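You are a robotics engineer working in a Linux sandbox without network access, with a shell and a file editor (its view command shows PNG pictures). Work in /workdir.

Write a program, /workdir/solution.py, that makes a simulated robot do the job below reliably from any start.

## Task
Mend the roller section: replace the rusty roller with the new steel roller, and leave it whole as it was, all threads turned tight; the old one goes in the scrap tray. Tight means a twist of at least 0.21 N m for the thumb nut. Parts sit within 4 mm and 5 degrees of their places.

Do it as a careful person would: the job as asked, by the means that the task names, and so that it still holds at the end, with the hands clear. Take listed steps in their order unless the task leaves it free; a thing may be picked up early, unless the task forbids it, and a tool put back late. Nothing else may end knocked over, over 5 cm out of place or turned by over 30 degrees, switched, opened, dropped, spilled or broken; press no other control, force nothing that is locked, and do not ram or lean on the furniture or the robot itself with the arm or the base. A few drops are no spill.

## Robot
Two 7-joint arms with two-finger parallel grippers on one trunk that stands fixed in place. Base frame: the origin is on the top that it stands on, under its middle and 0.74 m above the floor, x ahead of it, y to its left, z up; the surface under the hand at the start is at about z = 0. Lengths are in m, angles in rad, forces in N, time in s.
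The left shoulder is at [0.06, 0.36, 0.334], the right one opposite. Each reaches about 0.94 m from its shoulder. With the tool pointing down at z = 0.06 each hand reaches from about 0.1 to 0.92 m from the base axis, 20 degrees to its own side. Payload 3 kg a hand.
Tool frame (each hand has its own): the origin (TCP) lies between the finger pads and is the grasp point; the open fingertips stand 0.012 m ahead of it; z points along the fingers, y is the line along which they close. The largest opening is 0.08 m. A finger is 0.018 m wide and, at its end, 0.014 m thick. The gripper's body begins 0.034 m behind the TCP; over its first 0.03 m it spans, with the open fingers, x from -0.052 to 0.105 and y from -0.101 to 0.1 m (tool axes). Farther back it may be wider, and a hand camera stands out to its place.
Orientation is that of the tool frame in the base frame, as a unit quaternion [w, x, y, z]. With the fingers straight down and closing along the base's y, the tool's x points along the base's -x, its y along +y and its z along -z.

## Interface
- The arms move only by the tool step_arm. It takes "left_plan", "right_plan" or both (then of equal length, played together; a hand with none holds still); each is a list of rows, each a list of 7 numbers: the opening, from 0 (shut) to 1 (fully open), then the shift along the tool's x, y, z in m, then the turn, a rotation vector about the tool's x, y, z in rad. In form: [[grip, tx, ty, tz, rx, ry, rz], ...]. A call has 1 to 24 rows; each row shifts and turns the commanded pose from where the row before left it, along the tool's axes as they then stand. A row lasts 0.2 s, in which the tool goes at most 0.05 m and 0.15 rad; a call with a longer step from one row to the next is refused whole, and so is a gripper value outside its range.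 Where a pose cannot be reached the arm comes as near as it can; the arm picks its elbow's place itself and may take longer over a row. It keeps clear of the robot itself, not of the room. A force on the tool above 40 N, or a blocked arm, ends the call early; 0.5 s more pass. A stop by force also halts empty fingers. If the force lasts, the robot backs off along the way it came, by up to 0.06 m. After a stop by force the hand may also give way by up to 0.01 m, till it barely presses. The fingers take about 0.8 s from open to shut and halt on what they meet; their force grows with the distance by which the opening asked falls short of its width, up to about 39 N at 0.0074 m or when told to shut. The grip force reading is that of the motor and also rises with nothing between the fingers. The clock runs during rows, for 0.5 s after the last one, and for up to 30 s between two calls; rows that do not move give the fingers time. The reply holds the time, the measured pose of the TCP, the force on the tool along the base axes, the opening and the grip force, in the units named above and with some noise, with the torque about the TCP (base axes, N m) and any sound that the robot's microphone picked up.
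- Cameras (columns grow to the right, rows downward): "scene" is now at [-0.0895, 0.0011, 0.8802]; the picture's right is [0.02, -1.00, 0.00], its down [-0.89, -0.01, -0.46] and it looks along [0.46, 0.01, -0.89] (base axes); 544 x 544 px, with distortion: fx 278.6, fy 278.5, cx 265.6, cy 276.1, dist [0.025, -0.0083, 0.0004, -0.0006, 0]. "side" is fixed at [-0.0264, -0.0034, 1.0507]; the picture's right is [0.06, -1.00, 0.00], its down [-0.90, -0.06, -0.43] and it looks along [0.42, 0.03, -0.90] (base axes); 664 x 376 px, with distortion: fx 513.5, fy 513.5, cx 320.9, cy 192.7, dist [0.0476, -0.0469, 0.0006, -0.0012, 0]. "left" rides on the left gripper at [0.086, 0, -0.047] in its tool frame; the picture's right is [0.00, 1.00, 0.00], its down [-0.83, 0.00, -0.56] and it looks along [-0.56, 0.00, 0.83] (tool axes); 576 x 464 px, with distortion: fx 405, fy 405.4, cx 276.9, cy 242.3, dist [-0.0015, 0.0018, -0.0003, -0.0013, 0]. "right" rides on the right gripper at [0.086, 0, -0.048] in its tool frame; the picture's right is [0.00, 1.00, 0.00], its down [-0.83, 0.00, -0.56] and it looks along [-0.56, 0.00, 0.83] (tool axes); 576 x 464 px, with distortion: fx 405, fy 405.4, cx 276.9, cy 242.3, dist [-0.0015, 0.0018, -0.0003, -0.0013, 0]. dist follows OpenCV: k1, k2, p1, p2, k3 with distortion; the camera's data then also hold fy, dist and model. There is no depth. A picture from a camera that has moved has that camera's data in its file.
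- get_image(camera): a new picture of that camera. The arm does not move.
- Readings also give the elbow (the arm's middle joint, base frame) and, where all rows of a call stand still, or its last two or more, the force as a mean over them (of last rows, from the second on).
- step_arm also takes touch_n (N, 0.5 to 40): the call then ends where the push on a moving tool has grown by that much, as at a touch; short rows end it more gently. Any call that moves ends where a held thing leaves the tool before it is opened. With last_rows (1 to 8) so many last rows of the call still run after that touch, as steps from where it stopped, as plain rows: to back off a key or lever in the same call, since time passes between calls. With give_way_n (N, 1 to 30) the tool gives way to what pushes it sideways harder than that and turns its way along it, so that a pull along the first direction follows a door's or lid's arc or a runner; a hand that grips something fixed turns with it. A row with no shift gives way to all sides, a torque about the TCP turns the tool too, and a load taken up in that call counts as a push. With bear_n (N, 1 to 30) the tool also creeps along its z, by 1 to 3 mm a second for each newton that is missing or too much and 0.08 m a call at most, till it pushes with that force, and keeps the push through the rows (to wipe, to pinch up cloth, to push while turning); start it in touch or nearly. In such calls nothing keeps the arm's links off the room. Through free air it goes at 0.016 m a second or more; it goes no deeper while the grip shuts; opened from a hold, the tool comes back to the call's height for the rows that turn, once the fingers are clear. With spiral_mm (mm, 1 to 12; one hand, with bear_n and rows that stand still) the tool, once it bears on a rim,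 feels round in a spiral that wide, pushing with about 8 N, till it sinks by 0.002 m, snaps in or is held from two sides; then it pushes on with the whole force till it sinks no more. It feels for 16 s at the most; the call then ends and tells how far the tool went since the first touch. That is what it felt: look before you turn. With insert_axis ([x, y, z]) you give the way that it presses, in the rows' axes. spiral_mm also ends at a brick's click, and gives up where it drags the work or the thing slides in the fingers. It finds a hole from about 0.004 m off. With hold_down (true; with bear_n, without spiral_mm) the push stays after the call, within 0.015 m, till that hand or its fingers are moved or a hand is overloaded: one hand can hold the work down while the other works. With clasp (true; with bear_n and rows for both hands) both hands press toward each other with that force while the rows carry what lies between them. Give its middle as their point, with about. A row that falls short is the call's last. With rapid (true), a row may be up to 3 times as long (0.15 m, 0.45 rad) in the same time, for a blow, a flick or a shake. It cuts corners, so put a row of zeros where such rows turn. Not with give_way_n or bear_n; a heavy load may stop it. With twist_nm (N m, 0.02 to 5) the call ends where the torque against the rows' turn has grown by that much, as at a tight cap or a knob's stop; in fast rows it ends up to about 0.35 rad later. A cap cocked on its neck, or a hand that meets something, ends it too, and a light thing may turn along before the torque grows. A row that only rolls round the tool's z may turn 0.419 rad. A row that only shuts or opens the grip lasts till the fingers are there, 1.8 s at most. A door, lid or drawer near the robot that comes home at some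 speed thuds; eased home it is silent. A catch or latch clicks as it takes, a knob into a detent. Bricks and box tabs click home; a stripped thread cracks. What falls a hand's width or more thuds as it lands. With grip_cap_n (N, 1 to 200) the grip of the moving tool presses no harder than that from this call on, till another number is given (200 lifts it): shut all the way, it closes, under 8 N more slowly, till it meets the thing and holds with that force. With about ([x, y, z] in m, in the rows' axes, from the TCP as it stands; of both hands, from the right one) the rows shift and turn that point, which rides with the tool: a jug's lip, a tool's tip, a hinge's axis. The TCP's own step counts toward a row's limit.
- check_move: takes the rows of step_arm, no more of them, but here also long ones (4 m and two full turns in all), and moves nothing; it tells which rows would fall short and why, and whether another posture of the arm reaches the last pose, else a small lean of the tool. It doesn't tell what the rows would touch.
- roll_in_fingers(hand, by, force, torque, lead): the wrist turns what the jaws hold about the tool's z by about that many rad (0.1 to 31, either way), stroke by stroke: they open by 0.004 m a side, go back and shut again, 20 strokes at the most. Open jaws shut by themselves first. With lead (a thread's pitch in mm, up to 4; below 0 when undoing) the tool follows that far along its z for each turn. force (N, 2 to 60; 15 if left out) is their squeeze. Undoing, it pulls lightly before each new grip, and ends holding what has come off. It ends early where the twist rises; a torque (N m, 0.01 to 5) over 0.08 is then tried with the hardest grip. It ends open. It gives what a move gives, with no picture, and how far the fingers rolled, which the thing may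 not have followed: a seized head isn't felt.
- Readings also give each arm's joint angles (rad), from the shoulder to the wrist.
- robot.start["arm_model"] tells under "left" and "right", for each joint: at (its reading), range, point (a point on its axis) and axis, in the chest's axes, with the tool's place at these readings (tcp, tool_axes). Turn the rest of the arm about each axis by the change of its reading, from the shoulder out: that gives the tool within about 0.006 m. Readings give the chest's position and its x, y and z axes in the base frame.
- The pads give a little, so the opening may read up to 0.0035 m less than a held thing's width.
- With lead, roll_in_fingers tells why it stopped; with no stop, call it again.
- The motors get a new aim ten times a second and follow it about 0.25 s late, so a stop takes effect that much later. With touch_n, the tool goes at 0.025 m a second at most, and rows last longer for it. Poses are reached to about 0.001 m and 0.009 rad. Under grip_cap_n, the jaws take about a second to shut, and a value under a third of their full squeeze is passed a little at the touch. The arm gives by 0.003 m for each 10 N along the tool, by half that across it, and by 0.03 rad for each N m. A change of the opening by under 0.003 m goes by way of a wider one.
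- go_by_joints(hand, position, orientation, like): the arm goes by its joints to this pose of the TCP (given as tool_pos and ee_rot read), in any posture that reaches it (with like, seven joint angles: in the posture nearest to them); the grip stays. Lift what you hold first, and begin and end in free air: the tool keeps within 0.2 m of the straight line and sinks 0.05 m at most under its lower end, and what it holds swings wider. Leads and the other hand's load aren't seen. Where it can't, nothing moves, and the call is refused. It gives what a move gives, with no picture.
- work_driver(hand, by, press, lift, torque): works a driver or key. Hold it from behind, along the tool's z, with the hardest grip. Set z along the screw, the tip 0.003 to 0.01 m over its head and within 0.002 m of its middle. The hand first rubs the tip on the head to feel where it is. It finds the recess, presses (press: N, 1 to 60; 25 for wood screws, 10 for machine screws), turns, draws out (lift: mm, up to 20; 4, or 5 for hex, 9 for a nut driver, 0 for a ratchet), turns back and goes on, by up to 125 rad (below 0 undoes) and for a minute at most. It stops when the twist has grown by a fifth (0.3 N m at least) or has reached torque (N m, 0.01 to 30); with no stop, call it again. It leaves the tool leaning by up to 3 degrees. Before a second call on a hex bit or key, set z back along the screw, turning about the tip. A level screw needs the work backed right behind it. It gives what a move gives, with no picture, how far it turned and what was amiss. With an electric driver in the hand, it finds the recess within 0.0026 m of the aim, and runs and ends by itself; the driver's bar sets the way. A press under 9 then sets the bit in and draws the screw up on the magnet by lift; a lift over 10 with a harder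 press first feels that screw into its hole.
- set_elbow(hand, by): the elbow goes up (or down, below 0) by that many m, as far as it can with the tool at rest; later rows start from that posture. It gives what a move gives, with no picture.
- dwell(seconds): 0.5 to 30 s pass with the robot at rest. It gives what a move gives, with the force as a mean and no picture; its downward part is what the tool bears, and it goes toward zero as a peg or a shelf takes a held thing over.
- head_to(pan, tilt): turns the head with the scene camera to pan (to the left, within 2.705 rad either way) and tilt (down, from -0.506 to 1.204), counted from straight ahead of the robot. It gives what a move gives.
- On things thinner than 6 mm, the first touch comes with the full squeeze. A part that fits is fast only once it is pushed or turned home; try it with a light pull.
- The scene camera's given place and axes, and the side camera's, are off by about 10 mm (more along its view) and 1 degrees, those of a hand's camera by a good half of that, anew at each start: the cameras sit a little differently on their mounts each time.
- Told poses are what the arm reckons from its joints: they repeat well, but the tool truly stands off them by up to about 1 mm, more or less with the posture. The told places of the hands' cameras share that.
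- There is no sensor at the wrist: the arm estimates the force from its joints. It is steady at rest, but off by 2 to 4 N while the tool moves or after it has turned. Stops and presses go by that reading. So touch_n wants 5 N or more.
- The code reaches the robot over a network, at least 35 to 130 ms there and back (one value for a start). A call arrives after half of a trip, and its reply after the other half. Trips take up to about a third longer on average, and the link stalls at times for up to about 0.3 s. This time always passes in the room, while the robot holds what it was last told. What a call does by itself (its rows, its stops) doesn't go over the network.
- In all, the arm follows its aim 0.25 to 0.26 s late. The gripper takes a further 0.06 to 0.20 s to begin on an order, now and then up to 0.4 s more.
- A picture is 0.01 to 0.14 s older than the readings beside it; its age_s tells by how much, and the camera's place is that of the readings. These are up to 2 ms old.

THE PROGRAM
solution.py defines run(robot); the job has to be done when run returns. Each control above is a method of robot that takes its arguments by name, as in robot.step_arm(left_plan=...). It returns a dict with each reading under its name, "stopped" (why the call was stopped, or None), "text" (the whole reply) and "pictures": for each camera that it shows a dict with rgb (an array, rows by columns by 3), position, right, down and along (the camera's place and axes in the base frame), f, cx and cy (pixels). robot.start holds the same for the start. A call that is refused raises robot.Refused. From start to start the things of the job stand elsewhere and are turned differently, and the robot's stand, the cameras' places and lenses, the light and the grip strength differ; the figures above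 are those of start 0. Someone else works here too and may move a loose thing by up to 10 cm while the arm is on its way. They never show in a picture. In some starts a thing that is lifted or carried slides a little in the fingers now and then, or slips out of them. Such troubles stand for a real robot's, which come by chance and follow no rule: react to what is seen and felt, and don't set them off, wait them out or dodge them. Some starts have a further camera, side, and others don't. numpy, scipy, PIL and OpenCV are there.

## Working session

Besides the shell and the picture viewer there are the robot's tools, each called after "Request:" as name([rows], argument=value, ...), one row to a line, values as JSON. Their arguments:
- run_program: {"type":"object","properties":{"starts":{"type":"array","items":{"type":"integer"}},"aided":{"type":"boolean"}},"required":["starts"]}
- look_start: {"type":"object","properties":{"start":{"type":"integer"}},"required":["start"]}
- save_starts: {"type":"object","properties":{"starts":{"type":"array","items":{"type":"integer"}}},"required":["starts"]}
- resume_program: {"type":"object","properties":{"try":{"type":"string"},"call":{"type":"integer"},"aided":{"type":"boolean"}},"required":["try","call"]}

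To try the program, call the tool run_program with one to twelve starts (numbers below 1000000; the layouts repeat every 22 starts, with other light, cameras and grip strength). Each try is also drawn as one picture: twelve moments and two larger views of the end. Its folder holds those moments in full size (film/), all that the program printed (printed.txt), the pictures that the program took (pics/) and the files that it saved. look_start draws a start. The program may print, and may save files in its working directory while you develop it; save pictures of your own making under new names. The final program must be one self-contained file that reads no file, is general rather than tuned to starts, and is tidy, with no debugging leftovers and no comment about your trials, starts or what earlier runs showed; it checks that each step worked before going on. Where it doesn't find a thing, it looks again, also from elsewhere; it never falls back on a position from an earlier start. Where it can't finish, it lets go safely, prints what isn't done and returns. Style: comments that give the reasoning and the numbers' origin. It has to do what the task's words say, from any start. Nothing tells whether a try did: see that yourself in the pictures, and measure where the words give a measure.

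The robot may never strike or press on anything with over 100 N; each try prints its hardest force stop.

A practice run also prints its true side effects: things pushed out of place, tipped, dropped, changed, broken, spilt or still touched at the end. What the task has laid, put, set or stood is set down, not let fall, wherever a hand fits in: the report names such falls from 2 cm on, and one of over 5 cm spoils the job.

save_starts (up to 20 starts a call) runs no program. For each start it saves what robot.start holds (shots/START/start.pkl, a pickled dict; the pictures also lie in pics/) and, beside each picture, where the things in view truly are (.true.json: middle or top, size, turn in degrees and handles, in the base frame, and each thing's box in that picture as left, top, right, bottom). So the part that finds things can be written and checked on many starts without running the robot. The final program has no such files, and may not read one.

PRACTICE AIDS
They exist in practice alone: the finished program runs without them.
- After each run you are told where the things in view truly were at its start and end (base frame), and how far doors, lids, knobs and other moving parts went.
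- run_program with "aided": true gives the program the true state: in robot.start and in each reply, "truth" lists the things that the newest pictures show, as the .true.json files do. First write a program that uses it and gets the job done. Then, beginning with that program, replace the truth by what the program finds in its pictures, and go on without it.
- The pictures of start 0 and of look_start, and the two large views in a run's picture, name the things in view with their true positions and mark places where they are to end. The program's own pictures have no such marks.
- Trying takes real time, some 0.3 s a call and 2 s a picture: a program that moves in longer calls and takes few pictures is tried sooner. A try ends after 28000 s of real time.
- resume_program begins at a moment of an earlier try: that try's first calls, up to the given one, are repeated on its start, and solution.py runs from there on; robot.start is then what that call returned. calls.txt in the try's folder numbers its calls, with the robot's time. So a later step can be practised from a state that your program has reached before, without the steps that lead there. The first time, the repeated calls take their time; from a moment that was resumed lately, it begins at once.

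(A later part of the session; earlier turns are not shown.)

```bash
cd /workdir; cat src/d_arm.py
```

```text
class Trouble(Exception):
    """A step did not work. Looking again and repeating it may cure that."""


class OutOfReach(Trouble):
    """The arm cannot get there, and has not moved."""


# A hand's pose has its z up and its x the way the camera looks: the tool frame turned over.
OVER = np.diag([-1.0, 1.0, -1.0])
FULL_OPENING = 0.08
# Joint readings, alike for both arms. Folded, the hand swings round high over the bench.
# Stowed, the arm leans away backwards, out of the head camera's view and the other arm's way.
FOLDED = np.array([-1.2, -0.35, 0.0, 2.15, 0.0, 1.34, -0.785])
STOWED = np.array([-2.75, 0.35, 0.0, 1.55, 0.0, 1.24, -0.785])
# Facing, the hands point at each other from 0.2 m apart, 0.42 m over the bench.
FACING = np.array([0.22, -0.32, -0.06, 2.58, 1.67, 1.43, 0.08])
TALL = 0.28  # the leaflet, the tallest thing on the bench, stands 0.27 m high
HIGH = 0.40
TIGHT = 0.32  # N m: half as much again as is asked for, since the arm only estimates its twist
# Distances from the shoulder between which an upright hand can work. Nearer than EASY the upper arm stands
# straight up, two of its axes fall in line, and the hand may wander as it turns.
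NEAREST, EASY, FARTHEST = 0.33, 0.45, 0.78
# The wrist is 0.21 m over the hand's point. check_move has it meet the other arm at 0.2 m from that one's shoulder.
WRIST, CROWDED = 0.21 * UP, 0.235


class Arm:
    def __init__(self, robot, side):
        self.robot, self.side = robot, side
        self.sign = 1 if side == 'left' else -1
        self.model = robot.start['arm_model'][side]
        self.chest = np.array(robot.start['chest position'])
        self.shoulder = self.chest + self.model['point'][1]
        self.read(robot.start)
        self.opening = min(self.gap, FULL_OPENING)
        self.mount = np.zeros(6)
        self.in_camera = compose(inverse(View(robot.start['pictures'][side], self.mount).told), self.pose)

    def read(self, reply):
        w, x, y, z = reply[self.side + '_ee_rot']
        self.pose = pose_of(reply[self.side + '_tool_pos'], Rotation.from_quat([x, y, z, w]).as_matrix() @ OVER)
        self.gap = reply[self.side + '_finger_gap']
        self.joints = np.array(reply[self.side + '_joint angles'])
        # The last joint tells which whole turn the yaw is in.
        rough = self.bearing(self.pose) + self.sign * self.joints[6]
        self.pose[5] = rough + wrap(self.pose[5] - rough)

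    def bearing(self, place):
        return np.arctan2(place[1] - self.shoulder[1], place[0] - self.shoulder[0])

    def easy_yaw(self, place):
        """The yaw at which the wrist is in the middle of its range of 2.86 rad either way."""
        return self.bearing(place) + self.sign * np.mean(self.model['range'][6])

    def wound(self, pose):
        easy = self.easy_yaw(pose)
        return np.r_[pose[:5], easy + wrap(pose[5] - easy)]

    def facing(self, pose, askew=0.0):
        """Of the two yaws along a long thing, or askew to it, the one that has the camera on the shoulder's side."""
        bearing = self.bearing(pose)
        return bearing + wrap(pose[5] + askew - bearing, np.pi)

    def strain(self, place):
        """How far the place lies out of easy reach."""
        span = apart(place, self.shoulder)
        return abs(span - np.clip(span, NEAREST, FARTHEST)) + 0.2 * np.maximum(EASY - span, 0)

    def retreat(self, place):
        """The shift that would take a wrist at this place clear of the other arm's shoulder."""
        away = (place[:3] - self.shoulder * [1, -1, 1]) * FLAT
        return away * max(CROWDED / np.linalg.norm(away) - 1, 0)

    def awkward(self, pose):
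        """The strain of a hand's pose. It is the wrist that counts, so leaning helps at the limits."""
        wrist = point(pose, WRIST)
        return self.strain(wrist) + np.linalg.norm(self.retreat(wrist)) + 0.05 * np.hypot(*pose[3:5])

    def effort(self, pose):
        return self.awkward(pose) + 0.005 * abs(wrap(pose[5] - self.easy_yaw(pose)))

    def drawn_in(self, pose):
        """The nearest pose that is in reach even from high up, where the reach is 3 cm shorter."""
        return moved(pose, -max(apart(pose, self.shoulder) - FARTHEST + 0.03, 0) * heading(self.bearing(pose)))

    def rows(self, way, step, rate):
        rows, last = [], self.pose
        for start, goal in zip([self.pose] + way, way):
            change = goal - start
            count = int(max(np.linalg.norm(change[:3]) / step, np.linalg.norm(change[3:]) / rate)) + 1
            for k in range(1, count + 1):
                pose = start + change * k / count
                tool = rotation(last) @ OVER
                twist = Rotation.from_matrix(tool.T @ rotation(pose) @ OVER).as_rotvec()
                rows.append([self.opening / FULL_OPENING, *((pose[:3] - last[:3]) @ tool), *twist])
                last = pose
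        return rows

    def play(self, rows, **stops):
        """Returns why the arm stopped early, or None."""
        for k in range(0, len(rows), 24):
            reply = self.robot.step_arm(**{self.side + '_plan': np.array(rows[k:k + 24], float).tolist()}, **stops)
            self.read(reply)
            if reply['stopped']:
                return reply['stopped']

    def reaches(self, way):
        rows = self.rows([self.wound(pose) for pose in way], 1.0, 2.0)
        try:
            reply = self.robot.check_move(**{self.side + '_plan': np.array(rows, float).tolist()})
        except self.robot.Refused:
            return False
        return 'fall short' not in reply['text']

    def go(self, *way, step=0.04, rate=0.14):
        way = [self.wound(pose) for pose in way]
        stopped = self.play(self.rows(way, step, rate))
        if stopped:
            raise Trouble(f'the {self.side} arm {stopped}')
        if np.linalg.norm(self.pose[:3] - way[-1][:3]) > 0.01:
            raise Trouble(f'the {self.side} arm fell short')

    def shift(self, by):
        """Moves straight, whichever way the hand points."""
        if stopped := self.play(self.rows([moved(self.pose, by)], 0.01, 0.1)):
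            raise Trouble(f'the {self.side} arm {stopped}')

    def settle(self, pose):
        """Friction in the joints leaves the hand up to 1 mm and 0.009 rad off: take that out."""
        self.go(pose, step=0.02)
        for _ in range(5):
            miss = self.wound(pose) - self.pose
            if abs(miss[:3]).max() < 0.0003 and abs(miss[5]) < 0.0025:
                break
            self.go(pose)

    def feel(self, pose, force, step=0.004):
        """Moves slowly toward the pose. True if the hand met something on the way.

        The force is only estimated from the joints, so a stop counts once it repeats at the same place.
        """
        last = np.full(3, np.inf)
        while stopped := self.play(self.rows([self.wound(pose)], step, 0.1), touch_n=force):
            if 'left the tool' in stopped:
                raise Trouble('the part slipped out of the fingers')
            if np.linalg.norm(self.pose[:3] - last) < 0.0015:
                return True
            last = self.pose[:3]
        return False

    def jaws(self, opening):
        self.opening = opening
        self.play([[opening / FULL_OPENING, 0, 0, 0, 0, 0, 0]] * 2)

    def spin(self, opening, yaw, rise=0.0):
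        """Sets the jaws, then turns the hand about its own axis."""
        self.opening, by = opening, yaw - self.pose[5]
        count, grip = int(abs(by) / 0.41) + 1, opening / FULL_OPENING
        if stopped := self.play([[grip, 0, 0, 0, 0, 0, 0]] + [[grip, 0, 0, -rise / count, 0, 0, -by / count]] * count):
            raise Trouble(f'the {self.side} arm {stopped}')

    def tighten(self, by):
        """Rolls the nut between the fingers on by that angle at most. Returns the angle, and whether it got tight."""
        reply = self.robot.roll_in_fingers(hand=self.side, by=by, force=30, torque=TIGHT, lead=1000 * PITCH)
        self.read(reply)
        self.opening = self.gap
        stopped = reply['stopped'] or ''
        if 'force on the tool' in stopped or 'nothing' in stopped:
            raise Trouble(f'the nut does not turn: {stopped}')
        return reply['fingers rolled'], 'torque asked' in stopped

    def swing(self, joints):
        """Goes to these joint readings, in steps short enough for go_by_joints to accept."""
        start = self.joints
        count = int(abs(joints[0] - start[0]) / 1.25) + 1
        for k in range(1, count + 1):
            posture = start + (joints - start) * k / count
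            axes, shift = np.eye(3), np.zeros(3)
            for pivot, axis, angle in zip(self.model['point'], self.model['axis'], posture - self.model['at']):
                joint = turn(np.array(axis) / np.linalg.norm(axis) * angle)
                shift, axes = shift + axes @ (pivot - joint @ pivot), axes @ joint
            x, y, z, w = Rotation.from_matrix(axes @ np.transpose(self.model['tool_axes'])).as_quat()
            place = axes @ self.model['tcp'] + shift + self.chest
            self.read(self.robot.go_by_joints(hand=self.side, position=place.tolist(),
                                              orientation=[w, x, y, z], like=posture.tolist()))

    def rise(self):
        bearing = self.bearing(self.pose)
        high = level(self.shoulder * FLAT + EASY * heading(bearing) + HIGH * UP, bearing)
        self.play(self.rows([self.drawn_in(at_height(self.pose, max(self.pose[2], TALL + 0.02))), high], 0.045, 0.14))

    def face(self, place):
        self.swing(np.r_[np.clip(-self.sign * self.bearing(place), -1.2, 1.2), FOLDED[1:]])

    def stow(self):
        self.swing(FOLDED)
        self.swing(STOWED)

    def look(self):
        """A picture from this hand. Its camera's axes also tell the hand's pose, to one more digit."""
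        view = View(self.robot.get_image(camera=self.side)['pictures'][self.side], self.mount)
        view.hand = compose(view.told, self.in_camera)
        fingers = [Part(box([0, side * (self.gap / 2 + 0.016), 0.011], [0.026, 0.03, 0.05])) for side in (-1, 1)]
        view.hidden_by.append((fingers, view.hand))
        return view
```

```bash
cd /workdir; cat src/e_things.py
```

```text
LOW = 0.065  # the hand's body still passes 2 cm over the studs, and a load has under 5 cm to fall
CARRY = 0.115


class Thing:
    """Something on the bench, and where it was last seen."""

    def __init__(self, name, parts, size, seat=None, holds=(), above=0.0, peek=(0, 0), good=0.65, turns=2, spare=0.0):
        self.name, self.parts, self.size = name, parts, np.array(size)
        self.seat = seat  # its pose in the frame's axes, once the section is whole
        self.above = above  # the hand's height over its middle
        self.holds = [self.hold(along) for along in holds]  # best first
        self.peek = peek  # how far back and inward of its goal the camera sees past it, when it is held
        self.good = good  # the share of its outline that must fit a picture
        self.spare = spare  # how far from its middle it can be held without drooping
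        self.turns = turns  # in how many ways round it may be seated
        self.pose, self.handled = None, False
        self.round = size[0] == size[1]
        self.opening = size[1] + (0.01 if self.round else 0.014)
        # The hand's height over the frame with this load, which then passes the studs by 8 mm or more.
        self.carry = 0.103 if self.round else CARRY

    def hold(self, along, across=0.0):
        return level([along, across, self.above], 0)

    def spare_holds(self):
        """Holds for a tight place, which serve only to carry it into the open."""
        if not self.round:
            return [self.hold(along, across) for along in self.spare * np.array([0, 0.3, -0.3, 0.65, -0.65, 1, -1])
                    for across in (0, 0.004, -0.004)]
        # The hand leans, so that its camera or its body passes over what is in the way.
        # At 0.45 rad its fingertips are still 2 mm over the bench.
        return [compose(np.r_[0, 0, 0, 0, lean, 0], level([along, 0, 0.011], 0))
                for along in (0, 0.005, -0.005) for lean in (0.33, 0.45, 0.2, 0.1, -0.33)]

    def presses(self):
        """Holds with the shut fingertips 2 mm over its top."""
        z = self.size[1 if on_edge(self.pose) else 2] / 2 + 0.014
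        places = itertools.product(sorted(self.spine(0.6)[::2, 0], key=abs), (0,) if self.round else (0, 0.008, -0.008))
        return [level([*place, z], yaw) for place in places for yaw in (0, np.pi / 2)]

    def hand_at(self, hold, yaw):
        """The hand's pose for this hold. It stays upright where the thing slopes."""
        slope = self.pose[4] * np.cos(self.pose[5] - yaw)
        return moved(compose(level(self.pose[:3], yaw), hold), -slope * hold[0] * UP)

    def gap_to(self, places):
        """How far these places lie outside its plan."""
        out = (abs((places - self.pose[:3]) @ about_z(self.pose[5])) - self.size / 2)[..., :2]
        return np.linalg.norm(np.maximum(out, 0), axis=-1)

    def piece_gaps(self, places):
        """For each solid piece: how far these places lie outside its plan, and the height of its top."""
        axes = about_z(self.pose[5])
        x, y, _ = np.moveaxis(places @ axes, -1, 0)
        for corners in (point(self.pose, part.corners) @ axes for part in self.parts if part.planes is not None):
            low, high = corners.min(axis=0), corners.max(axis=0)
            yield np.hypot(x - x.clip(low[0], high[0]), y - y.clip(low[1], high[1])), high[2]

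    def top(self):
        return self.pose[2] + self.size[2] / 2

    def spine(self, share=1.0):
        """Points along its length, in its own axes."""
        return np.linspace(-0.5, 0.5, 9)[:, None] * self.size * [share, 0, 0]

    def seats(self):
        return [compose(self.seat, level(np.zeros(3), angle)) for angle in all_round(self.turns)]

    def slack(self, shift, tilt, yaw):
        """For fit: a roller's roll does not show."""
        return np.r_[np.ones(3) * shift, 0 if self.size[1] == self.size[2] else tilt, tilt, yaw]

    def tumbles(self):
        """Ways to lie after a fall, other than flat: the middle's height, roll, pitch and yaw."""
        if self.round:
            return [(NUT_RADIUS, np.pi / 2, 0, yaw) for yaw in all_round(8)]
        # One end lies on the bench and the other on the frame, or else a keeper lies on its narrow side.
        slopes = [(self.size[2] / 2 + self.size[0] / 2 * abs(pitch), 0, pitch, 0) for pitch in (0.3, -0.3, 0.15, -0.15)]
        return slopes + [(self.size[1] / 2, np.pi / 2, 0, 0)] * int(self.size[1] != self.size[2])


def make_nut(stud):
    # 5 mm past the middle the camera sees the bore. The fingertips, 12 mm under the hand's point,
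    # cover the wheel and stay 4 mm over the keeper and the rollers.
    return Thing('thumb nut', nut_parts(), [2 * NUT_RADIUS, 2 * NUT_RADIUS, NUT_HEIGHT],
                 level(stud + NUT_Z * UP, 0), [0.005], 0.009, good=0.6, turns=8)


def make_keeper(stud):
    # 7 mm past the middle the camera sees the stud's hole, and the fingers still fit between two rollers.
    # Its long edges alone make up to 0.79 of a close outline, and fit anywhere along it.
    # It goes back the same way round as it was.
    return Thing('keeper', keeper_parts(), KEEPER, level(stud + KEEPER_Z * UP, 0), [0.007], 0.008, (0, 0.04), 0.83, turns=1, spare=0.12)


def make_roller(name, channels):
    # 35 mm or more short of the middle, the camera sees the near end. Held over 60 mm short, a roller droops.
    return Thing(name, roller_parts(channels=channels), [2 * STUB_END, 2 * ROLLER_RADIUS, 2 * ROLLER_RADIUS],
                 None, [-0.035, -0.05], 0.005, (0.045, 0), spare=0.05)
```

```bash
cd /workdir; sed -n 1,400p src/f_job.py
```

```text
ALOFT = TALL + 0.04  # from here on the fingertips pass over everything
MARGIN = 0.04
# Points round the underside of the hand, in its own axes, as the other hand's camera shows it, less 3 mm in height:
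# the gripper's body, the block on its front, and the camera.
HAND = np.vstack([box(0.031 * UP, [0.042, 0, 0]) + [0, y, 0] for y in np.linspace(-0.1, 0.1, 7)]
                 + [box([0.042, 0, 0.043], [0.022, 0.032, 0]), box([-0.097, 0, 0.047], [0.02, 0.03, 0]), [[-0.06, 0, 0.07]]])
DETOURS = [np.zeros(3)] + [r * heading(a) for r in (0.06, 0.12, 0.2) for a in np.arange(8) * np.pi / 4]
LEAD = PITCH / (2 * np.pi)
STROKE = 2.4
TRIES = 6


def hand_points(opening):
    """HAND, and points under the fingers' tips and knuckles and between them, too close for a tray's wall to pass."""
    across = np.linspace(-1, 1, 13)
    return np.vstack([HAND] + [[x, y * (opening / 2 + thick), z]
                               for thick, z in ((0.014, -0.012), (0.027, 0.02)) for x in (-0.01, 0.01) for y in across])


class Job:
    def __init__(self, robot):
        self.robot = robot
        self.arms = [Arm(robot, side) for side in ('left', 'right')]
        self.arm = self.held = self.in_hand = None
        self.frame = Thing('frame', whole_frame_parts(), [RAIL[0], 2 * RAIL_V + RAIL[1], 2 * FRAME_TOP])
        self.tray = Thing('scrap tray', tray_parts(), TRAY)
        self.old, self.new = make_roller('rusty roller', 'red light'), make_roller('new roller', 'light red')
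        self.nuts, self.keepers = [make_nut(stud) for stud in STUDS], [make_keeper(stud) for stud in STUDS]
        self.things = [self.frame, self.tray, self.old, self.new, *self.nuts, *self.keepers]
        self.idle = []  # the slots of the rollers that stay
        self.bumps = []  # poses that the hand could not get down to
        self.low_clutter = self.tall_clutter = None  # the places of what else is on the bench

    # ---- Getting about

    def known(self, *but):
        return [thing for thing in self.things if thing.pose is not None and thing not in (self.held, *but)]

    def room(self, places, but=None):
        """How far, sideways, each place is from anything that reaches up to it."""
        # The rim of the low clutter is mostly shadow.
        gaps = [(self.low_clutter.query(places[..., :2])[0] + 0.015, 0.02), (self.tall_clutter.query(places[..., :2])[0], ALOFT + 0.02)]
        gaps += [gap for thing in self.known(but) for gap in thing.piece_gaps(places)]
        return np.min([np.where(places[..., 2] < top, gap, 1) for gap, top in gaps], axis=0)

    def sight(self, place, eye):
        """By how much the line of sight to a nut at that place clears what else is there."""
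        return self.room(np.linspace(place[:3] + NUT_HEIGHT * UP, eye, 30)).min()

    def hand_room(self, poses):
        body = HAND
        if self.held:
            underside = point(self.in_hand, self.held.spine()) - (self.held.size[2] / 2 + 0.008) * UP
            body = np.vstack([HAND, underside])
        return self.room(np.array([point(pose, body) for pose in poses])).min(axis=1)

    def room_along(self, way):
        return self.hand_room(np.linspace(way[:-1], way[1:], 9).reshape(-1, 6)).min()

    def risk(self, poses):
        """For each pose of the hand: how far it or its load comes within the margin, or out of easy reach."""
        return np.maximum(MARGIN - self.hand_room(poses), 0) + [0.2 * self.arm.awkward(pose) for pose in poses]

    def gate(self, pose):
        """A nut that slips over the frame may fall in under the rollers, so it comes and goes by the rail's outside."""
        if self.held not in self.nuts or self.frame.gap_to(pose[:3]) > 0:
            return pose
        u, v, _ = point(inverse(self.frame.pose), pose[:3])
        gates = point(self.frame.pose, [[u + along, np.sign(v) * (RAIL_V + 0.065), pose[2]] for along in (0, 0.06, -0.06)])
        return min((np.r_[gate, pose[3:]] for gate in gates), key=lambda gate: np.linalg.norm(self.arm.retreat(gate)))

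    def ways(self, goal):
        """Up, across and down again, the shortest safe way first. A load stays low, in case it slips."""
        first, last, ways = self.gate(self.arm.pose), self.gate(goal), []
        usual = np.clip(max(first[2], last[2]), self.held.carry if self.held else CARRY, ALOFT)
        for z in (LOW, usual) if self.held else (usual, ALOFT):
            start, end = at_height(first, z), at_height(last, z)
            if z > CARRY + 0.05:
                start, end = self.arm.drawn_in(start), self.arm.drawn_in(end)
            for shift in DETOURS:
                via = moved((start + end) / 2, shift)
                poses = np.vstack([np.linspace(start, via, 7), np.linspace(via, end, 7)])
                risk = self.risk(poses) + 0.03 * (self.held in self.nuts) * (self.frame.gap_to(poses[:, :3]) < 0.02)
                if z > LOW or self.room_along([start, via, end]) > 0.02:
                    cost = 40 * risk.mean() + apart(start, via) + apart(via, end) + 2 * z
                    ways.append((cost, [first, start, via, end, last, goal]))
        return [way for _, way in sorted(ways, key=first_of)]

    def travel(self, plans):
        """Takes the hand to the first pose of one of the plans, and returns that plan's index.

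        A plan lists poses that the arm must be able to pass. Earlier plans are preferred, unless they are riskier
        or lead to where the hand has met something before.
        """
        arm = self.arm
        plans = [[arm.wound(pose) for pose in plan] for plan in plans]
        bumped = [any(np.linalg.norm(wrap(pose - bump)) < 0.02 for pose in plan for bump in self.bumps) for plan in plans]
        for k in np.argsort([0.001 * k + self.risk(plan).max() + bumped[k] for k, plan in enumerate(plans)]):
            for way in self.ways(plans[k][0])[:7:3]:
                if not arm.reaches(way + plans[k][1:]):
                    continue
                if self.room_along(way) > 0.005:
                    arm.go(*way, step=0.025 if self.held else 0.04)
                elif any(arm.feel(pose, 10, step=0.005) for pose in way):
                    raise Trouble('the hand met something on its way')
                return k
        raise OutOfReach(f'the {arm.side} arm does not reach there')

    def arms_for(self, *places):
        """Both arms, first the one that reaches these places more easily."""
        return sorted(self.arms, key=lambda arm: max(map(arm.strain, places)) + 0.004 * (arm is not self.arm))

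    def serves(self, place):
        """True if the working arm is the better one for that place, which saves a change of arms."""
        return self.arms_for(place)[0] is self.arm

    def use(self, arm, toward=BENCH):
        """One arm works at a time, and the other stands back. An arm with a load stays."""
        if arm is not self.arm and not self.held:
            if self.arm:
                self.arm.rise()
                self.arm.stow()
                self.arm = None
            if arm:
                arm.swing(FOLDED)
                arm.face(toward)
                self.arm = arm

    # ---- Finding things

    def look(self, at):
        view = self.arm.look()
        if self.held:
            view.hidden_by.append((self.held.parts, compose(view.hand, self.in_hand)))
        view.hidden_by += [(thing.parts, thing.pose) for thing in self.known(at)]
        return view

    def overview(self):
        self.use(None)
        self.robot.head_to(pan=0, tilt=1.1)
        shoulders = [Part(rings(arm.shoulder, 2, [(-0.05, 0.09), (0.03, 0.1)])) for arm in self.arms]
        return View(self.robot.get_image(camera='scene')['pictures']['scene'], np.zeros(6), [(shoulders, np.zeros(6))])

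    def look_down(self, thing, pose, z):
        """A picture with the pose in its middle, from that height, or from aloft if there is no room."""
        # Seen from its side, both ends of a roller are in the picture.
        yaws = self.arm.facing(pose, np.pi / 2 * (thing in (self.old, self.new))) + all_round(8)
        if thing.round:
            # A nut can hide behind a rail or the tray's wall.
            yaws = sorted(self.arm.bearing(pose) + all_round(16),
                          key=lambda yaw: -min(self.sight(pose, pose[:3] + 0.15 * UP - 0.09 * heading(yaw)), 0.04))[:8]
        plans = []
        for height in sorted({max(z, CARRY), ALOFT}):
            # The camera sits 0.086 m behind and 0.047 m over the hand's point, and looks ahead by 6 in 10.
            ahead = 0.6 * (height - pose[2] + 0.047) - 0.086
            plans += [[self.arm.drawn_in(level(pose[:3] * FLAT - ahead * heading(yaw) + height * UP, yaw))]
                      for yaw in yaws]
        self.travel(plans)
        return self.look(thing)

    def mistaken(self, view, thing, pose):
        """True if the thing would be sunk in the bench there, or if a known part of much its shape shows there."""
        if thing in (self.frame, self.tray):
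            return False
        others = [other.pose for other in self.known(thing, self.frame, self.tray) if other.round == thing.round]
        others += [compose(self.frame.pose, level([u, 0, AXLE_Z], np.pi / 2)) for u in self.idle if not thing.round]
        for other in others:
            # One picture tells little of depth, so the pose slides along the line of sight to the other's height.
            along, across, _ = point(inverse(other), view.place_at(pose[:3], other[2]))
            alike = thing.round or abs(wrap(pose[5] - other[5], np.pi)) < 0.15
            if alike and abs(along) < thing.size[0] / 2 and abs(across) < 0.015:
                return True
        return pose[2] < self.on_bench(thing, pose)[2] - 0.005

    def matches(self, view, thing, middle, half, cell, count):
        """Poses about middle where the picture looks like the thing: (score, pose), best first."""
        yaws = [0] if thing.round else np.arange(0, np.pi, 4 * cell / thing.size[0])
        found = search(view, thing.parts, middle, half, yaws, cell, count + 40)
        return [(score, pose) for score, pose in found if not self.mistaken(view, thing, pose)][:count]

    def measure(self, view, thing, guess):
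        """How well the thing's outline fits near the guess, and its pose there. A nut may lie on its head."""
        tilt = 0.002 if thing in (self.frame, self.tray) else 0.03
        slack = thing.slack([0.01, 0.01, tilt / 3], tilt, 0.03)
        if on_edge(guess) or abs(guess[4]) > 0.08:
            slack *= [3, 3, 2, 5, 5, 10]
        guess = at_height(guess, max(guess[2], self.on_bench(thing, guess)[2]))
        if thing.round:
            guess[3:5] = guess[3] - wrap(guess[3], np.pi / 2), 0
        share, pose = refine(view, thing.parts, guess, slack)
        if thing.round and share < 0.9 and not (self.on_stud(thing, guess) or on_edge(guess)):
            other_way = np.r_[guess[:3], np.pi - guess[3], guess[4:]]
            share, pose = max((share, pose), refine(view, thing.parts, other_way, slack), key=first_of)
        if self.mistaken(view, thing, pose):
            return 0.0, pose
        # The leaflet's print has edges enough to fit much of any outline.
        return share - 0.15 * (self.tall_clutter.query(pose[:2])[0] < 0.005), pose

    def best_fit(self, view, thing, middle, half, cell):
        """The best fit about middle. What has been in the fingers may have fallen, and may lie in any way."""
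        heights = [middle[2]] + [z for z in thing.size[2] / 2 + np.array([0, 0.035, FRAME_TOP]) if thing.handled and abs(z - middle[2]) > 0.015]
        best, guesses = (0.0, None), []
        for z in heights:
            found = self.matches(view, thing, middle * FLAT + z * UP, half, cell, 5)
            best = max([best] + [self.measure(view, thing, guess) for _, guess in found], key=first_of)
            guesses += found
            if best[0] > 0.9:
                return best
        for _, guess in sorted(guesses, key=first_of, reverse=True)[:6 * thing.handled]:
            for z, roll, pitch, yaw in thing.tumbles():
                ends = point(guess, thing.spine()[::8])
                ends = view.place_at(ends, z - np.sin(pitch) * thing.spine()[::8, :1])
                x, y, _ = ends[1] - ends[0]
                share, pose = self.measure(view, thing, np.r_[ends.mean(axis=0), roll, pitch, yaw + np.arctan2(y, x)])
                # Among so many tries, one fits by chance more easily.
                best = max(best, (share - 0.05, pose), key=first_of)
            if best[0] > 0.85:
                break
        return best

    def on_bench(self, thing, place):
        return place[:3] * FLAT + (thing is not self.frame) * thing.size[2] / 2 * UP

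    def head_matches(self, view, thing):
        found = self.matches(view, thing, self.on_bench(thing, BENCH), 0.6, 0.003 if thing.size[1] < 0.1 else 0.004, 150)
        if thing is self.new:
            # Steel shows little from afar, so it must also be grey and have bare bench round it.
            places, odd = not_bench(view)
            odd = cKDTree(places[odd][~view.covered(places[odd]), :2])
            ring = rings(np.zeros(3), 2, [(0, 1)]) * [0.17, 0.08, 0]
            found = [(score * (odd.query(point(pose, ring)[:, :2])[0] > 0.006).mean(), pose) for score, pose in found
                     if colour(view, point(pose, thing.spine(0.7)))[1] < 0.3 and self.frame.gap_to(pose[:3]) > 0.02]
        # Chance edges score up to about 0.27.
        return [pose for score, pose in sorted(found, key=first_of, reverse=True) if score > 0.28]

    def leads(self, thing):
        """Poses worth a close look. The search widens from where the thing was to the whole bench."""
        last = [] if thing.pose is None else [thing.pose]

        def places():
            yield from last
            yield from self.head_matches(self.overview(), thing)[:3]
            yield from (level([x, y, 0], 0) for y in (0.45, 0.2, -0.05, -0.3, -0.5) for x in (0.22, 0.46))

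        yield from last
        seen = []
        for place in places():
            if all(apart(place, other) > 0.06 for other in seen):
                seen.append(place)
                self.use(self.arms_for(place)[0], place)
                with contextlib.suppress(OutOfReach):
                    view = self.look_down(thing, place, ALOFT)
                    share, pose = self.best_fit(view, thing, self.on_bench(thing, place), 0.2, 0.003)
                    if share > 0.55:
                        yield pose

    def find(self, thing, arm=None):
        for lead in self.leads(thing):
            self.use(arm or self.arms_for(lead)[0], lead)
            for _ in range(2):
                try:
                    view = self.look_down(thing, lead, lead[2] + 0.06 + 0.4 * thing.size[0])
                except OutOfReach:
                    break
                share, pose = self.measure(view, thing, lead)
                if share < max(thing.good, 0.8):
                    share, pose = max((share, pose), self.best_fit(view, thing, lead[:3], 0.12, 0.002), key=first_of)
                if share > thing.good and apart(pose, lead) < 0.04:
                    return self.place(thing, pose)
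                if share < 0.5:
                    break
                lead = pose
        raise Trouble(f'the {thing.name} was not found')

    def place(self, thing, pose):
        """Notes where the thing is. What lies in the frame or the tray has moved with it."""
        if thing.pose is not None and not thing.round and np.cos(pose[5] - thing.pose[5]) < 0:
            # Both ends look alike, so each is taken to point the way it did.
            pose = compose(pose, level(np.zeros(3), np.pi))
        if thing.pose is not None and thing in (self.frame, self.tray):
            for other in self.known(self.frame, self.tray):
                if thing.gap_to(other.pose[:3]) == 0:
                    other.pose = compose(pose, compose(inverse(thing.pose), other.pose))
        thing.pose = pose

    def calibrate(self, arm):
        """Finds where the hand's camera truly sits, from pictures of the whole frame taken from all sides."""
        self.use(arm, self.frame.pose)
        frame = self.frame.pose
        frame[5] = wrap(frame[5], np.pi)
        views, far_side = [], -arm.sign * RAIL_V
        for u, v, z, yaw in ((-0.02, 0, ALOFT, 0), (0, 0.8, 0.19, -1.57), (0, 0.8, 0.17, -3.14), (0, 0.5, 0.2, 0.7),
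                             (0, 1, 0.13, 0), (0, 1, CARRY, 0)):
            self.travel([[compose(frame, level([u, v * far_side, z], arm.sign * yaw + other))] for other in (0, 0.5, -0.5)])
            views.append(arm.look())
            if len(views) == 1:
                frame = self.matches(views[0], self.frame, frame[:3], 0.14, 0.003, 1)[0][1]
                frame[5] = wrap(frame[5], np.pi)
            # The slack is what the robot's data give for its cameras, and for a level bench at z = 0.
            frame, mount, share = fit(views, self.frame.parts, frame * [1, 1, 0, 0, 0, 1], [0.01, 0.01, 0.001, 0.002, 0.002, 0.03],
                                      np.zeros(6), [0.006] * 3 + [0.012] * 3)
            self.frame.pose = frame
        if share < self.frame.good:
            raise Trouble('the pictures of the frame do not agree')
        arm.mount = mount
        for view in views:
            view.set_mount(mount)
        return views

    def map_clutter(self, view):
        """What the head camera sees within 4 cm of a found thing is that thing, its shadow or its cradle.

        So is a patch of under 0.025 m2, the size of the empty cradle. Anything else may be as tall as the leaflet.
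        """
        grid, odd = not_bench(view)
        places, tall = grid[odd], odd.copy()
        gaps = [thing.gap_to(view.place_at(places, z)) for thing in self.known() for z in (0, thing.top())]
        # The shoulders hide some bench. Their rims must not join a small patch to the arms' feet.
        gaps.append(cKDTree(places[view.covered(places)]).query(places)[0] + 0.015)
        tall[odd] = np.min(gaps, axis=0) > 0.04
        tall = large_patches(tall, 0.025 / 0.005 ** 2)
        self.low_clutter, self.tall_clutter = cKDTree(grid[odd & ~tall, :2]), cKDTree(grid[tall, :2])

    def survey(self):
        """Finds the things, the free bench, the cameras' true places and the rusty roller's slot."""
        view = self.overview()
        self.frame.pose = next(iter(self.head_matches(view, self.frame)), level(BENCH, 0))
        for thing in (self.tray, self.new):
            thing.pose = next(iter(self.head_matches(view, thing)), None)
        self.map_clutter(view)
        for arm in self.arms_for(self.frame.pose):
            views = self.calibrate(arm)
        # The frame's place is now known to 1 mm, and shows how far the head camera is off.
        view.eye += (self.frame.pose - self.matches(view, self.frame, self.frame.pose[:3], 0.05, 0.003, 1)[0][1])[:3]
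        # Rust has a saturation of about 0.5, steel under 0.25.
        spines = [point(self.frame.pose, [[u, v, AXLE_Z + 0.01] for v in np.linspace(-0.08, 0.08, 17)]) for u in SLOTS]
        tints = np.nanmedian([[colour(view, spine)[1] for spine in spines] for view in views], axis=0)
        if not tints.max() > np.median(tints) + 0.15:
            raise Trouble('no roller looks rusty')
        slot = SLOTS[np.argmax(tints)]
        self.idle = [u for u in SLOTS if u != slot]
        self.old.seat = self.new.seat = level([slot, 0, AXLE_Z], np.pi / 2)
        for thing in (self.old, *self.keepers, *self.nuts):
            thing.pose = compose(self.frame.pose, thing.seat)
        # Nothing is taken apart before the new roller and the tray are known to be there.
        for thing in sorted((self.tray, self.new), key=lambda thing: thing.pose is None or not self.serves(thing.pose)):
            self.find(thing)
        self.map_clutter(view)
        self.frame.parts = bare_frame_parts(self.idle)

    # ---- Taking and setting down

    def on_stud(self, thing, pose):
        return (thing in self.nuts + self.keepers and pose[2] > thing.seat[2] - 0.005
                and apart(pose, point(self.frame.pose, STUDS)).min() < 0.01)

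    def gripping(self, thing):
        # The pads give, so the gap reads up to 3.5 mm under the width.
        return -0.004 < self.arm.gap - thing.size[1] < 0.002

    def check_grip(self, thing):
        if not self.gripping(thing):
            raise Trouble(f'the {thing.name} is not in the fingers')

    def grips(self, thing, holds, opening, shifts=np.zeros((1, 3)), goals=()):
        """The (hold, yaw) pairs that leave the hand room, also when it is shifted by each of the shifts. Best first."""
        arm = self.arm
        # With a single goal, what counts is the way the hand faces there.
        anchor = goals[0] if len(goals) == 1 else thing.pose
        yaws = thing.pose[5] + arm.facing(anchor) - anchor[5] + all_round(2)
        if thing.round:
            # Square to the frame, the hand comes closest to a rail.
            yaws = arm.bearing(thing.pose) + wrap(self.frame.pose[5] - arm.bearing(thing.pose), np.pi / 2) + all_round(24)
        grips = list(itertools.product(holds, yaws))
        if not thing.handled or self.on_stud(thing, thing.pose):
            return grips
        body = hand_points(opening)
        places = np.array([point(thing.hand_at(*grip), body) for grip in grips])
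        room = np.min([self.room(places + shift, but=thing).min(axis=1) for shift in shifts], axis=0).clip(0, 0.02)
        return [grips[k] for k in np.argsort(-room, kind='stable') if room[k] > 0.003]

    def approach(self, thing, grips, opening, goals=()):
        """Sets the hand on the thing, with a grip from which the arm can take it to one of the goals. Returns its pose."""
        arm = self.arm

        def plan(hold, yaw):
            hand = thing.hand_at(hold, yaw)
            relative = compose(level(np.zeros(3), 0 if thing.round else yaw - thing.pose[5]), hold)
            ends = sorted((compose(goal, relative) for goal in goals), key=arm.effort)[:1]
            return [moved(hand, 0.035 * UP), hand] + [at_height(pose, CARRY) for end in ends for pose in (hand, end)] + ends

        arm.opening = opening
        hold, yaw = grips[self.travel([plan(*grip) for grip in grips])]
        # A last look, unless a rail is in the way: the thing may have been moved while the arm was on its way.
        view = self.look(thing)
        share, pose = self.measure(view, thing, thing.pose)
        if thing.round and share < 0.8 and self.sight(thing.pose, view.eye) < 0.01:
            pose = thing.pose
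```

```bash
cd /workdir; sed -n 400,810p src/f_job.py
```

```text
            pose = thing.pose
        elif share < thing.good or apart(pose, thing.pose) > 0.01:
            raise Trouble(f'the {thing.name} is no longer where it was')
        if not thing.round:
            yaw += wrap(pose[5] - yaw, np.pi)
        # The jaws will set it square to them.
        square = [np.pi * overturned(pose), 0, yaw] if thing.round else [0, *pose[4:]]
        thing.pose = np.r_[pose[:2], max(pose[2], thing.size[2] / 2), square]
        goal = thing.hand_at(hold, yaw)
        arm.settle(moved(goal, 0.025 * UP))
        if arm.feel(goal, 9) and arm.pose[2] > goal[2] + (0.002 if opening else 0.006):
            self.bumps.append(goal)
            raise Trouble(f'the hand met something on its way to the {thing.name}')
        return goal

    def grasp(self, thing, holds, goals=()):
        goal = self.approach(thing, self.grips(thing, holds, thing.opening, goals=goals), thing.opening, goals)
        self.arm.settle(goal)
        self.arm.jaws(0)
        thing.handled = True
        self.check_grip(thing)
        # The jaws have drawn it to their middle.
        self.in_hand = compose(inverse(goal), thing.pose) * [1, 0, 1, 1, 1, 1]

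    def lift(self, thing):
        if thing.round and self.on_stud(thing, thing.pose):
            self.unscrew(thing)
        # 15 N is four times a roller's weight.
        start = self.arm.pose
        height = LOW if start[2] < 0.04 else max(thing.carry, start[2] + 0.004)
        if self.arm.feel(at_height(start, min(start[2] + 0.02, height)), 15, step=0.005):
            raise Trouble(f'the {thing.name} is stuck')
        self.held = thing
        # What lay aslope is brought level, or its low end would catch.
        slope = thing.pose[4] * np.cos(thing.pose[5] - start[5])
        self.arm.go(at_height(start, height) - [0, 0, 0, 0, slope, 0], step=0.01)
        self.check_grip(thing)

    def ways_out(self, thing):
        """Shifts that would topple a thing on edge, or take it to where it can be gripped. Best first."""
        pose = thing.pose
        if on_edge(pose):
            # Toppled toward its collar, a nut lies right side up.
            shifts = [side * 0.025 * rotation(pose)[:, 2] * FLAT for side in (-1, 1)]
            return sorted(shifts, key=lambda shift: -min(self.room(pose[:3] + shift, but=thing), 0.012))
        spine, shifts = point(pose, thing.spine(not thing.round)), []
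        for length in (0.03, 0.06, 0.1, 0.15, 0.2):
            for yaw in (self.frame.pose[5] if thing.round else pose[5]) + all_round(8):
                shift = length * heading(yaw)
                swept = self.room(np.linspace(spine, spine + shift, 12), but=thing).min(axis=1)
                if swept.min() > min(swept[0], thing.size[1] / 2) - 0.003:
                    # It may lag a little behind the fingers.
                    if self.grips(thing, thing.holds if thing.round else thing.spare_holds(), thing.opening, [shift, 0.7 * shift]):
                        shifts.append((length - 0.5 * min(swept[-1], 0.06), shift))
        return [shift for _, shift in sorted(shifts, key=first_of)]

    def drag(self, thing):
        """What the fingers cannot get round is drawn aside under their shut tips."""
        arm = self.arm
        # On the way it may slide off a nut or a keeper, and the hand with it.
        sink = np.clip(thing.pose[2] - thing.size[2] / 2, 0, NUT_HEIGHT) * (not on_edge(thing.pose)) + 0.002
        for shift in self.ways_out(thing):
            if grips := self.grips(thing, thing.presses(), 0, np.linspace(0 * shift, shift, 12) - sink * UP):
                goal = self.approach(thing, grips, 0)
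                still = [[0] * 7] * 3
                # With 8 N the pads hold a part better than the bench does.
                arm.play(still, bear_n=8)
                arm.play(arm.rows([moved(arm.pose, shift)], 0.004, 0.1) + still, bear_n=8, touch_n=20)
                thing.pose = moved(thing.pose, (arm.pose - goal)[:3] * FLAT)
                return arm.go(moved(arm.pose, 0.04 * UP), step=0.01)
        raise OutOfReach(f'there is no way out for the {thing.name}')

    def pick_up(self, thing, goals):
        """Lifts the thing, or else brings it to where it can be lifted."""
        for arm in self.arms_for(thing.pose, *goals):
            before = thing.pose
            self.find(thing, arm)
            if self.frame.gap_to(before[:3]) == 0 and apart(before, thing.pose) > 0.005:
                # It may have moved with the frame.
                thing.pose = before
                self.find(self.frame, arm)
                self.find(thing, arm)
            self.use(arm, thing.pose)
            tries = [(thing.holds, goals)] + [(thing.spare_holds(), ())] * thing.handled
            if thing.round and self.on_stud(thing, thing.pose):
                tries = [([thing.hold(0)], goals)]
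            for holds, ends in [] if on_edge(thing.pose) else tries:
                with contextlib.suppress(OutOfReach):
                    self.grasp(thing, holds, ends)
                    return self.lift(thing)
            if thing is self.new:
                with contextlib.suppress(OutOfReach):
                    return self.draw_out(thing)
            if thing.handled and not self.on_stud(thing, thing.pose):
                with contextlib.suppress(OutOfReach):
                    return self.drag(thing)
        raise Trouble(f'neither arm reaches the {thing.name}')

    def fetch(self, thing, goals=()):
        """Ends with the thing right side up in an upright hand, in its usual hold, and lifted clear."""
        for _ in range(4):
            if self.held is not thing:
                self.pick_up(thing, goals)
            if not self.held:
                continue
            if abs(self.in_hand[4]) > (0.06 if thing.round else 0.25) or abs(self.in_hand[0] + thing.holds[0][0]) > 0.022:
                self.park()
            elif overturned(self.in_hand):
                self.turn_over(thing)
                self.park()
            else:
                return
        raise Trouble(f'the {thing.name} cannot be brought into the hand')

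    def draw_out(self, roller):
        """Where the hand reaches only an end of the roller, it slides the roller that way and lets go."""
        self.grasp(roller, [roller.hold(along) for along in (-0.065, -0.08, -0.09)])
        shift = (0.04 - self.in_hand[0]) * heading(self.arm.pose[5])
        self.arm.go(moved(self.arm.pose, shift + 0.001 * UP), step=0.004)
        roller.pose = moved(roller.pose, shift)
        self.let_go(roller)

    def turn_over(self, nut):
        """A nut that fell on its head is passed to the other hand, which takes it from the far side."""
        giver, taker = sorted(self.arms, key=lambda arm: arm is not self.arm)
        giver.rise()
        try:
            giver.swing(FACING)
            self.check_grip(nut)
            self.check_hold()
            # The two pairs of fingers cross at a right angle.
            taker.swing(FOLDED)
            taker.swing(FACING - np.r_[np.zeros(6), np.pi / 2])
            taker.jaws(nut.opening + 0.004)
            for back in (0.04, 0.04, 0, 0):
                taker.shift(point(giver.pose, self.in_hand[:3] - (nut.above + back) * UP) - taker.pose[:3])
            taker.jaws(0)
            if taker.gap > nut.size[1] - 0.004:
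                self.arm, self.in_hand = taker, inverse(nut.hold(0))
        finally:
            free = giver if self.arm is taker else taker
            free.jaws(nut.opening + 0.004)
            free.shift(0.08 * rotation(free.pose)[:, 2])
            free.stow()
            self.arm.face(BENCH)
        self.check_grip(nut)

    def check_hold(self):
        """Measures how the thing sits in the fingers, for it may have slid or drooped. False if that does not show."""
        thing, view = self.held, self.arm.look()
        view = view.within(view.hand)
        slack = thing.slack([0.005, 0.0005, 0.002], 0.03, 0.003) * [1, 1, 1, 0.1, 1, 1]
        best = 0.0, self.in_hand
        slides = [(0, 0), (0.005, 0), (-0.005, 0), (0.012, 0), (-0.012, 0)]
        for shift, droop in slides + [(0, droop) for droop in (0.1, -0.1, 0.2, 0.3) if not thing.round]:
            share, pose = refine(view, thing.parts, compose(np.r_[shift, 0, 0, 0, droop, 0], self.in_hand), slack)
            # Of two fits that are about as good, the one with the smaller slide is the likelier.
            best = max(best, (share - 8 * abs(pose[0] - self.in_hand[0]), pose), key=first_of)
            if share > 0.85:
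                break
        if seen := best[0] > thing.good - 0.05:
            self.in_hand = best[1]
        return seen

    def hand_for(self, pose):
        return compose(pose, inverse(self.in_hand))

    def arrive(self, holder, seats):
        """Brings the load to one of these poses in the frame or the tray, but not yet down. Returns the hand's goal.

        Just short of it, one picture tells how the load sits and another whether the holder has been moved.
        """
        back, inward = self.held.peek

        def plan(seat):
            hand = self.hand_for(compose(holder.pose, seat))
            aside = inward / RAIL_V * (holder.pose[:3] - hand[:3]) - back * heading(hand[5])
            return [at_height(moved(hand, aside), self.held.carry + 0.01 * any(aside)), at_height(hand, self.held.carry), hand]

        for found_anew in (False, True):
            seat = seats[self.travel([plan(seat) for seat in seats])]
            self.check_grip(self.held)
            if not self.check_hold():
                raise Trouble(f'the {self.held.name} sits badly in the fingers')
            share, pose = self.measure(self.look(holder), holder, holder.pose)
            if share > holder.good:
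                self.place(holder, pose)
            if share > holder.good or found_anew:
                break
            self.find(holder)
        self.arm.go(plan(seat)[1])
        return plan(seat)[2]

    def let_go(self, thing):
        self.held = None
        self.arm.jaws(thing.opening)
        self.arm.go(moved(self.arm.pose, 0.03 * UP), step=0.01)

    def set_down(self, hand):
        """Lowers the load till it stands, with the hand at about that pose, and lets go."""
        thing, arm = self.held, self.arm
        arm.feel(moved(hand, 0.012 * UP), 9, step=0.005)
        if arm.pose[2] > hand[2] + 0.016:
            self.bumps.append(hand)
            raise Trouble(f'something is in the way of the {thing.name}')
        if not arm.feel(moved(hand, -0.012 * UP), 6, step=0.002) and arm.pose[2] > hand[2] + 0.003:
            raise Trouble(f'the {thing.name} did not touch down')
        thing.pose = compose(arm.pose, self.in_hand)
        self.let_go(thing)

    def free_spots(self, thing):
        """Poses on the bench near the hand, with room for the thing and for the hand."""
        arm = self.arm
        x, y = np.mgrid[0.1:0.7:0.015, -0.7:0.7:0.015].reshape(2, -1)
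        places = np.c_[x, y, 0 * x]
        places = places[(arm.strain(places) < 0.025) & (self.room(places) > 0.025)]
        places = places[np.minimum(self.frame.gap_to(places), self.tray.gap_to(places)) > 0]
        for bump in self.bumps:
            places = places[apart(places, bump) > 0.08]
        here = self.gate(arm.pose)[:3]
        across = (self.frame.gap_to(np.linspace(here, places, 20)) == 0).mean(axis=0)
        # The arm that will put the thing back must reach it too.
        strain = arm.strain(places) + self.arms_for(point(self.frame.pose, thing.seat[:3]))[0].strain(places)
        distance = apart(places, here) + across * (4 if thing.round else 0.5) + 4 * strain

        def crowding(places, points, wanted):
            lack = np.maximum(wanted - self.room(places[:, None] + points).min(axis=1), 0)
            return 15 * lack + 1500 * lack ** 2

        spots = []
        for angle in all_round(16):
            spot = np.r_[0, 0, thing.size[2] / 2, np.pi * overturned(self.in_hand), 0, compose(arm.pose, self.in_hand)[5] + angle]
            # The open fingers' knuckles stand out 47 mm to each side.
            cost = distance + 0.02 * abs(angle) + crowding(places, point(spot, thing.spine()) * FLAT, 0.055)
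            best = np.argsort(cost)[:400]
            cost = cost[best] + crowding(places[best], point(self.hand_for(spot), HAND), MARGIN)
            spots += [(cost[k], moved(spot, places[best[k]])) for k in np.argsort(cost)[:7:6]]
        return [spot for _, spot in sorted(spots, key=first_of)][:12]

    def park(self):
        hands = [self.hand_for(spot) for spot in self.free_spots(self.held)]
        self.set_down(hands[self.travel([[at_height(hand, self.held.carry), hand] for hand in hands])])

    def seat(self, thing):
        """Lowers the held thing onto its place in the frame, and keeps hold of it."""
        arm = self.arm
        # A nut is set on with the wrist wound back, ready for a long first stroke.
        best = arm.easy_yaw(self.frame.pose) + 1.5 if thing.round else arm.bearing(self.frame.pose)
        hand = self.arrive(self.frame, sorted(thing.seats(), key=lambda seat: abs(wrap(self.hand_for(compose(self.frame.pose, seat))[5] - best))))
        # So far over its place, a keeper or a nut meets the stud's end, and a roller's body would meet a rail.
        rim = RAIL[2] + ROLLER_RADIUS - AXLE_Z if thing is self.new else STUD_TOP + thing.size[2] / 2 - thing.seat[2]
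        arm.settle(moved(hand, (rim + 0.003) * UP))
        if not arm.feel(moved(hand, -0.012 * UP), 6, step=0.002):
            raise Trouble(f'the {thing.name} did not touch down')
        # What stops on the pins' tips or in the slots' mouths, 11 mm up, slides home when it is let go.
        highest = hand[2] + min(rim - 0.003, 0.014)
        if arm.pose[2] > highest:
            arm.play([[0] * 7] * 4, bear_n=8, spiral_mm=4)
        if arm.pose[2] > highest:
            raise Trouble(f'the {thing.name} does not go in')
        self.check_grip(thing)
        thing.pose = compose(arm.pose, self.in_hand)

    def confirm(self, thing):
        """Looks whether the thing sits in its place.

        The task allows 4 mm, and a picture is good to 1 mm. A nut that is a turn short of its seat is not tight.
        """
        self.find(thing, self.arm)
        off = compose(inverse(compose(self.frame.pose, thing.seat)), thing.pose)
        if np.hypot(*off[:2]) > 0.003 or off[2] + abs(off[4]) * thing.size[0] / 4 > (PITCH if thing.round else 0.003):
            raise Trouble(f'the {thing.name} does not sit in its place')

    # ---- The threads

    def regrip(self, axis, z, yaw):
        self.arm.spin(0.042, yaw)
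        self.arm.go(level(axis * FLAT + z * UP, yaw))

    def unscrew(self, nut):
        """Turns the gripped nut, stroke by stroke, till it comes off in the fingers."""
        arm, axis = self.arm, nut.pose[:3]
        easy, first, turned = arm.easy_yaw(axis), nut.pose[2] + nut.above, 0
        # A nut that stands high has been turned before, or has slipped back onto its stud, and may be off already.
        needed = THREAD + 2 if nut.pose[2] < NUT_Z + 0.002 else 0
        for _ in range(13):
            if turned >= needed and not arm.feel(moved(arm.pose, 0.008 * UP), 7, step=0.002):
                return
            # A nut that is off rests on the thread's end.
            self.regrip(axis, min(first + LEAD * turned, STUD_TOP + 0.002 + nut.above), easy - STROKE)
            arm.spin(0, easy + STROKE, LEAD * 2 * STROKE)
            self.check_grip(nut)
            turned += 2 * STROKE
        raise Trouble('the nut does not come off')

    def screw_on(self, nut):
        """Turns the held nut, which rests on the thread's end, till it is tight."""
        arm, turned = self.arm, 1.5
        # The first stroke, about the nut's own axis, starts the thread before the fingers let go.
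        arm.go(*(self.hand_for(nut.pose - [0, 0, 0.0003 + LEAD * angle, 0, 0, angle]) for angle in np.linspace(0, turned, 12)))
        self.held, nut.pose = None, compose(self.frame.pose, nut.seat)
        tight = False
        for _ in range(10):
            to_go = max(THREAD - turned, 0)
            self.regrip(nut.pose[:3], nut.pose[2] + nut.above + LEAD * to_go, arm.pose[5])
            rolled, stopped = arm.tighten(min(to_go + 3, 31))
            # The twist is only an estimate, so a stop must come near the thread's end, and is tried once more.
            if tight:
                return
            turned += rolled
            tight = stopped and turned > THREAD - 2.5
        raise Trouble('the nut does not get tight')

    # ---- The job

    def lies_aside(self, thing):
        places = point(thing.pose, thing.spine())
        return thing.pose[2] < thing.size[2] and min(self.frame.gap_to(places).min(), self.tray.gap_to(places).min()) > 0

    def take_off(self, thing):
        if thing.handled and not self.held:
            self.find(thing)
        if self.held or not self.lies_aside(thing):
            self.fetch(thing)
            if thing in self.keepers:
                self.check_hold()
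            self.park()
            self.find(thing, self.arm)
        if not self.lies_aside(thing):
            raise Trouble(f'the {thing.name} does not lie on the free bench')

    def scrap(self, roller):
        # The tray's floor is 4 mm thick, and it is 25 mm longer than the roller at each end.
        # The hand may lean to get there. At a pitch of 0.1 rad, the roller's middle is 1 cm up when its end touches.
        spots = [np.r_[along, 0, 0.004, roll, pitch, yaw] for along, roll, pitch, yaw
                 in itertools.product((0, -0.012, 0.012), (0, 0.12, -0.12, 0.25, -0.25), (0, 0.1, -0.1), (0, np.pi))]
        self.fetch(roller, [compose(self.tray.pose, spot) for spot in spots])
        spots.sort(key=lambda spot: self.arm.effort(self.hand_for(compose(self.tray.pose, spot))) + 0.3 * abs(spot[0]))
        self.set_down(self.arrive(self.tray, spots[:30]))
        self.find(roller, self.arm)
        if self.tray.gap_to(point(roller.pose, roller.spine())).max() > 0 or roller.pose[2] > 0.03:
            raise Trouble('the rusty roller does not lie in the tray')

    def put_on(self, thing):
        self.fetch(thing, [compose(self.frame.pose, seat) for seat in thing.seats()])
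        self.seat(thing)
        if thing in self.nuts:
            self.screw_on(thing)
        self.let_go(thing)
        self.confirm(thing)

    def recover(self, afresh):
        """After trouble: notes a lost load and lifts the hand clear. Afresh, the next try has a new grip and posture."""
        arm = self.arm
        if arm is None:
            return
        if self.held and not self.gripping(self.held):
            lost = compose(arm.pose, self.in_hand)
            self.held.pose = level(self.on_bench(self.held, lost), lost[5])
            self.held = None
        if not self.held:
            arm.jaws(min(arm.gap + 0.012, 0.054))
        arm.go(moved(at_height(arm.pose, max(arm.pose[2], CARRY)), arm.retreat(arm.pose)), step=0.01)
        if afresh:
            if self.held:
                self.park()
            self.use(None)

    def attempt(self, step, *things):
        for count in range(TRIES + 1):
            try:
                if count:
                    self.recover(afresh=count % 2 == 0)
                if count < TRIES:
                    step(*things)
                    return True
            except (Trouble, self.robot.Refused) as trouble:
                print(f'Trouble: {trouble}.')
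        return False

    def steps(self):
        for step, things in ((self.take_off, self.nuts), (self.take_off, self.keepers), (self.scrap, [self.old]),
                             (self.put_on, [self.new]), (self.put_on, self.keepers), (self.put_on, self.nuts)):
            for thing in sorted(things, key=lambda thing: not self.serves(point(self.frame.pose, thing.seat[:3]))):
                yield step, thing

    def work(self):
        for arm in self.arms:
            arm.rise()
            arm.stow()
        if not self.attempt(self.survey):
            print('Not done: the whole job. Nothing has been taken apart.')
        else:
            steps = self.steps()
            for step, thing in steps:
                if not self.attempt(step, thing):
                    print('Not done:', ', '.join(f'{step.__name__.replace("_", " ")} the {thing.name}'
                                                 for step, thing in [(step, thing), *steps]))
        self.use(None)


def run(robot):
    Job(robot).work()
```

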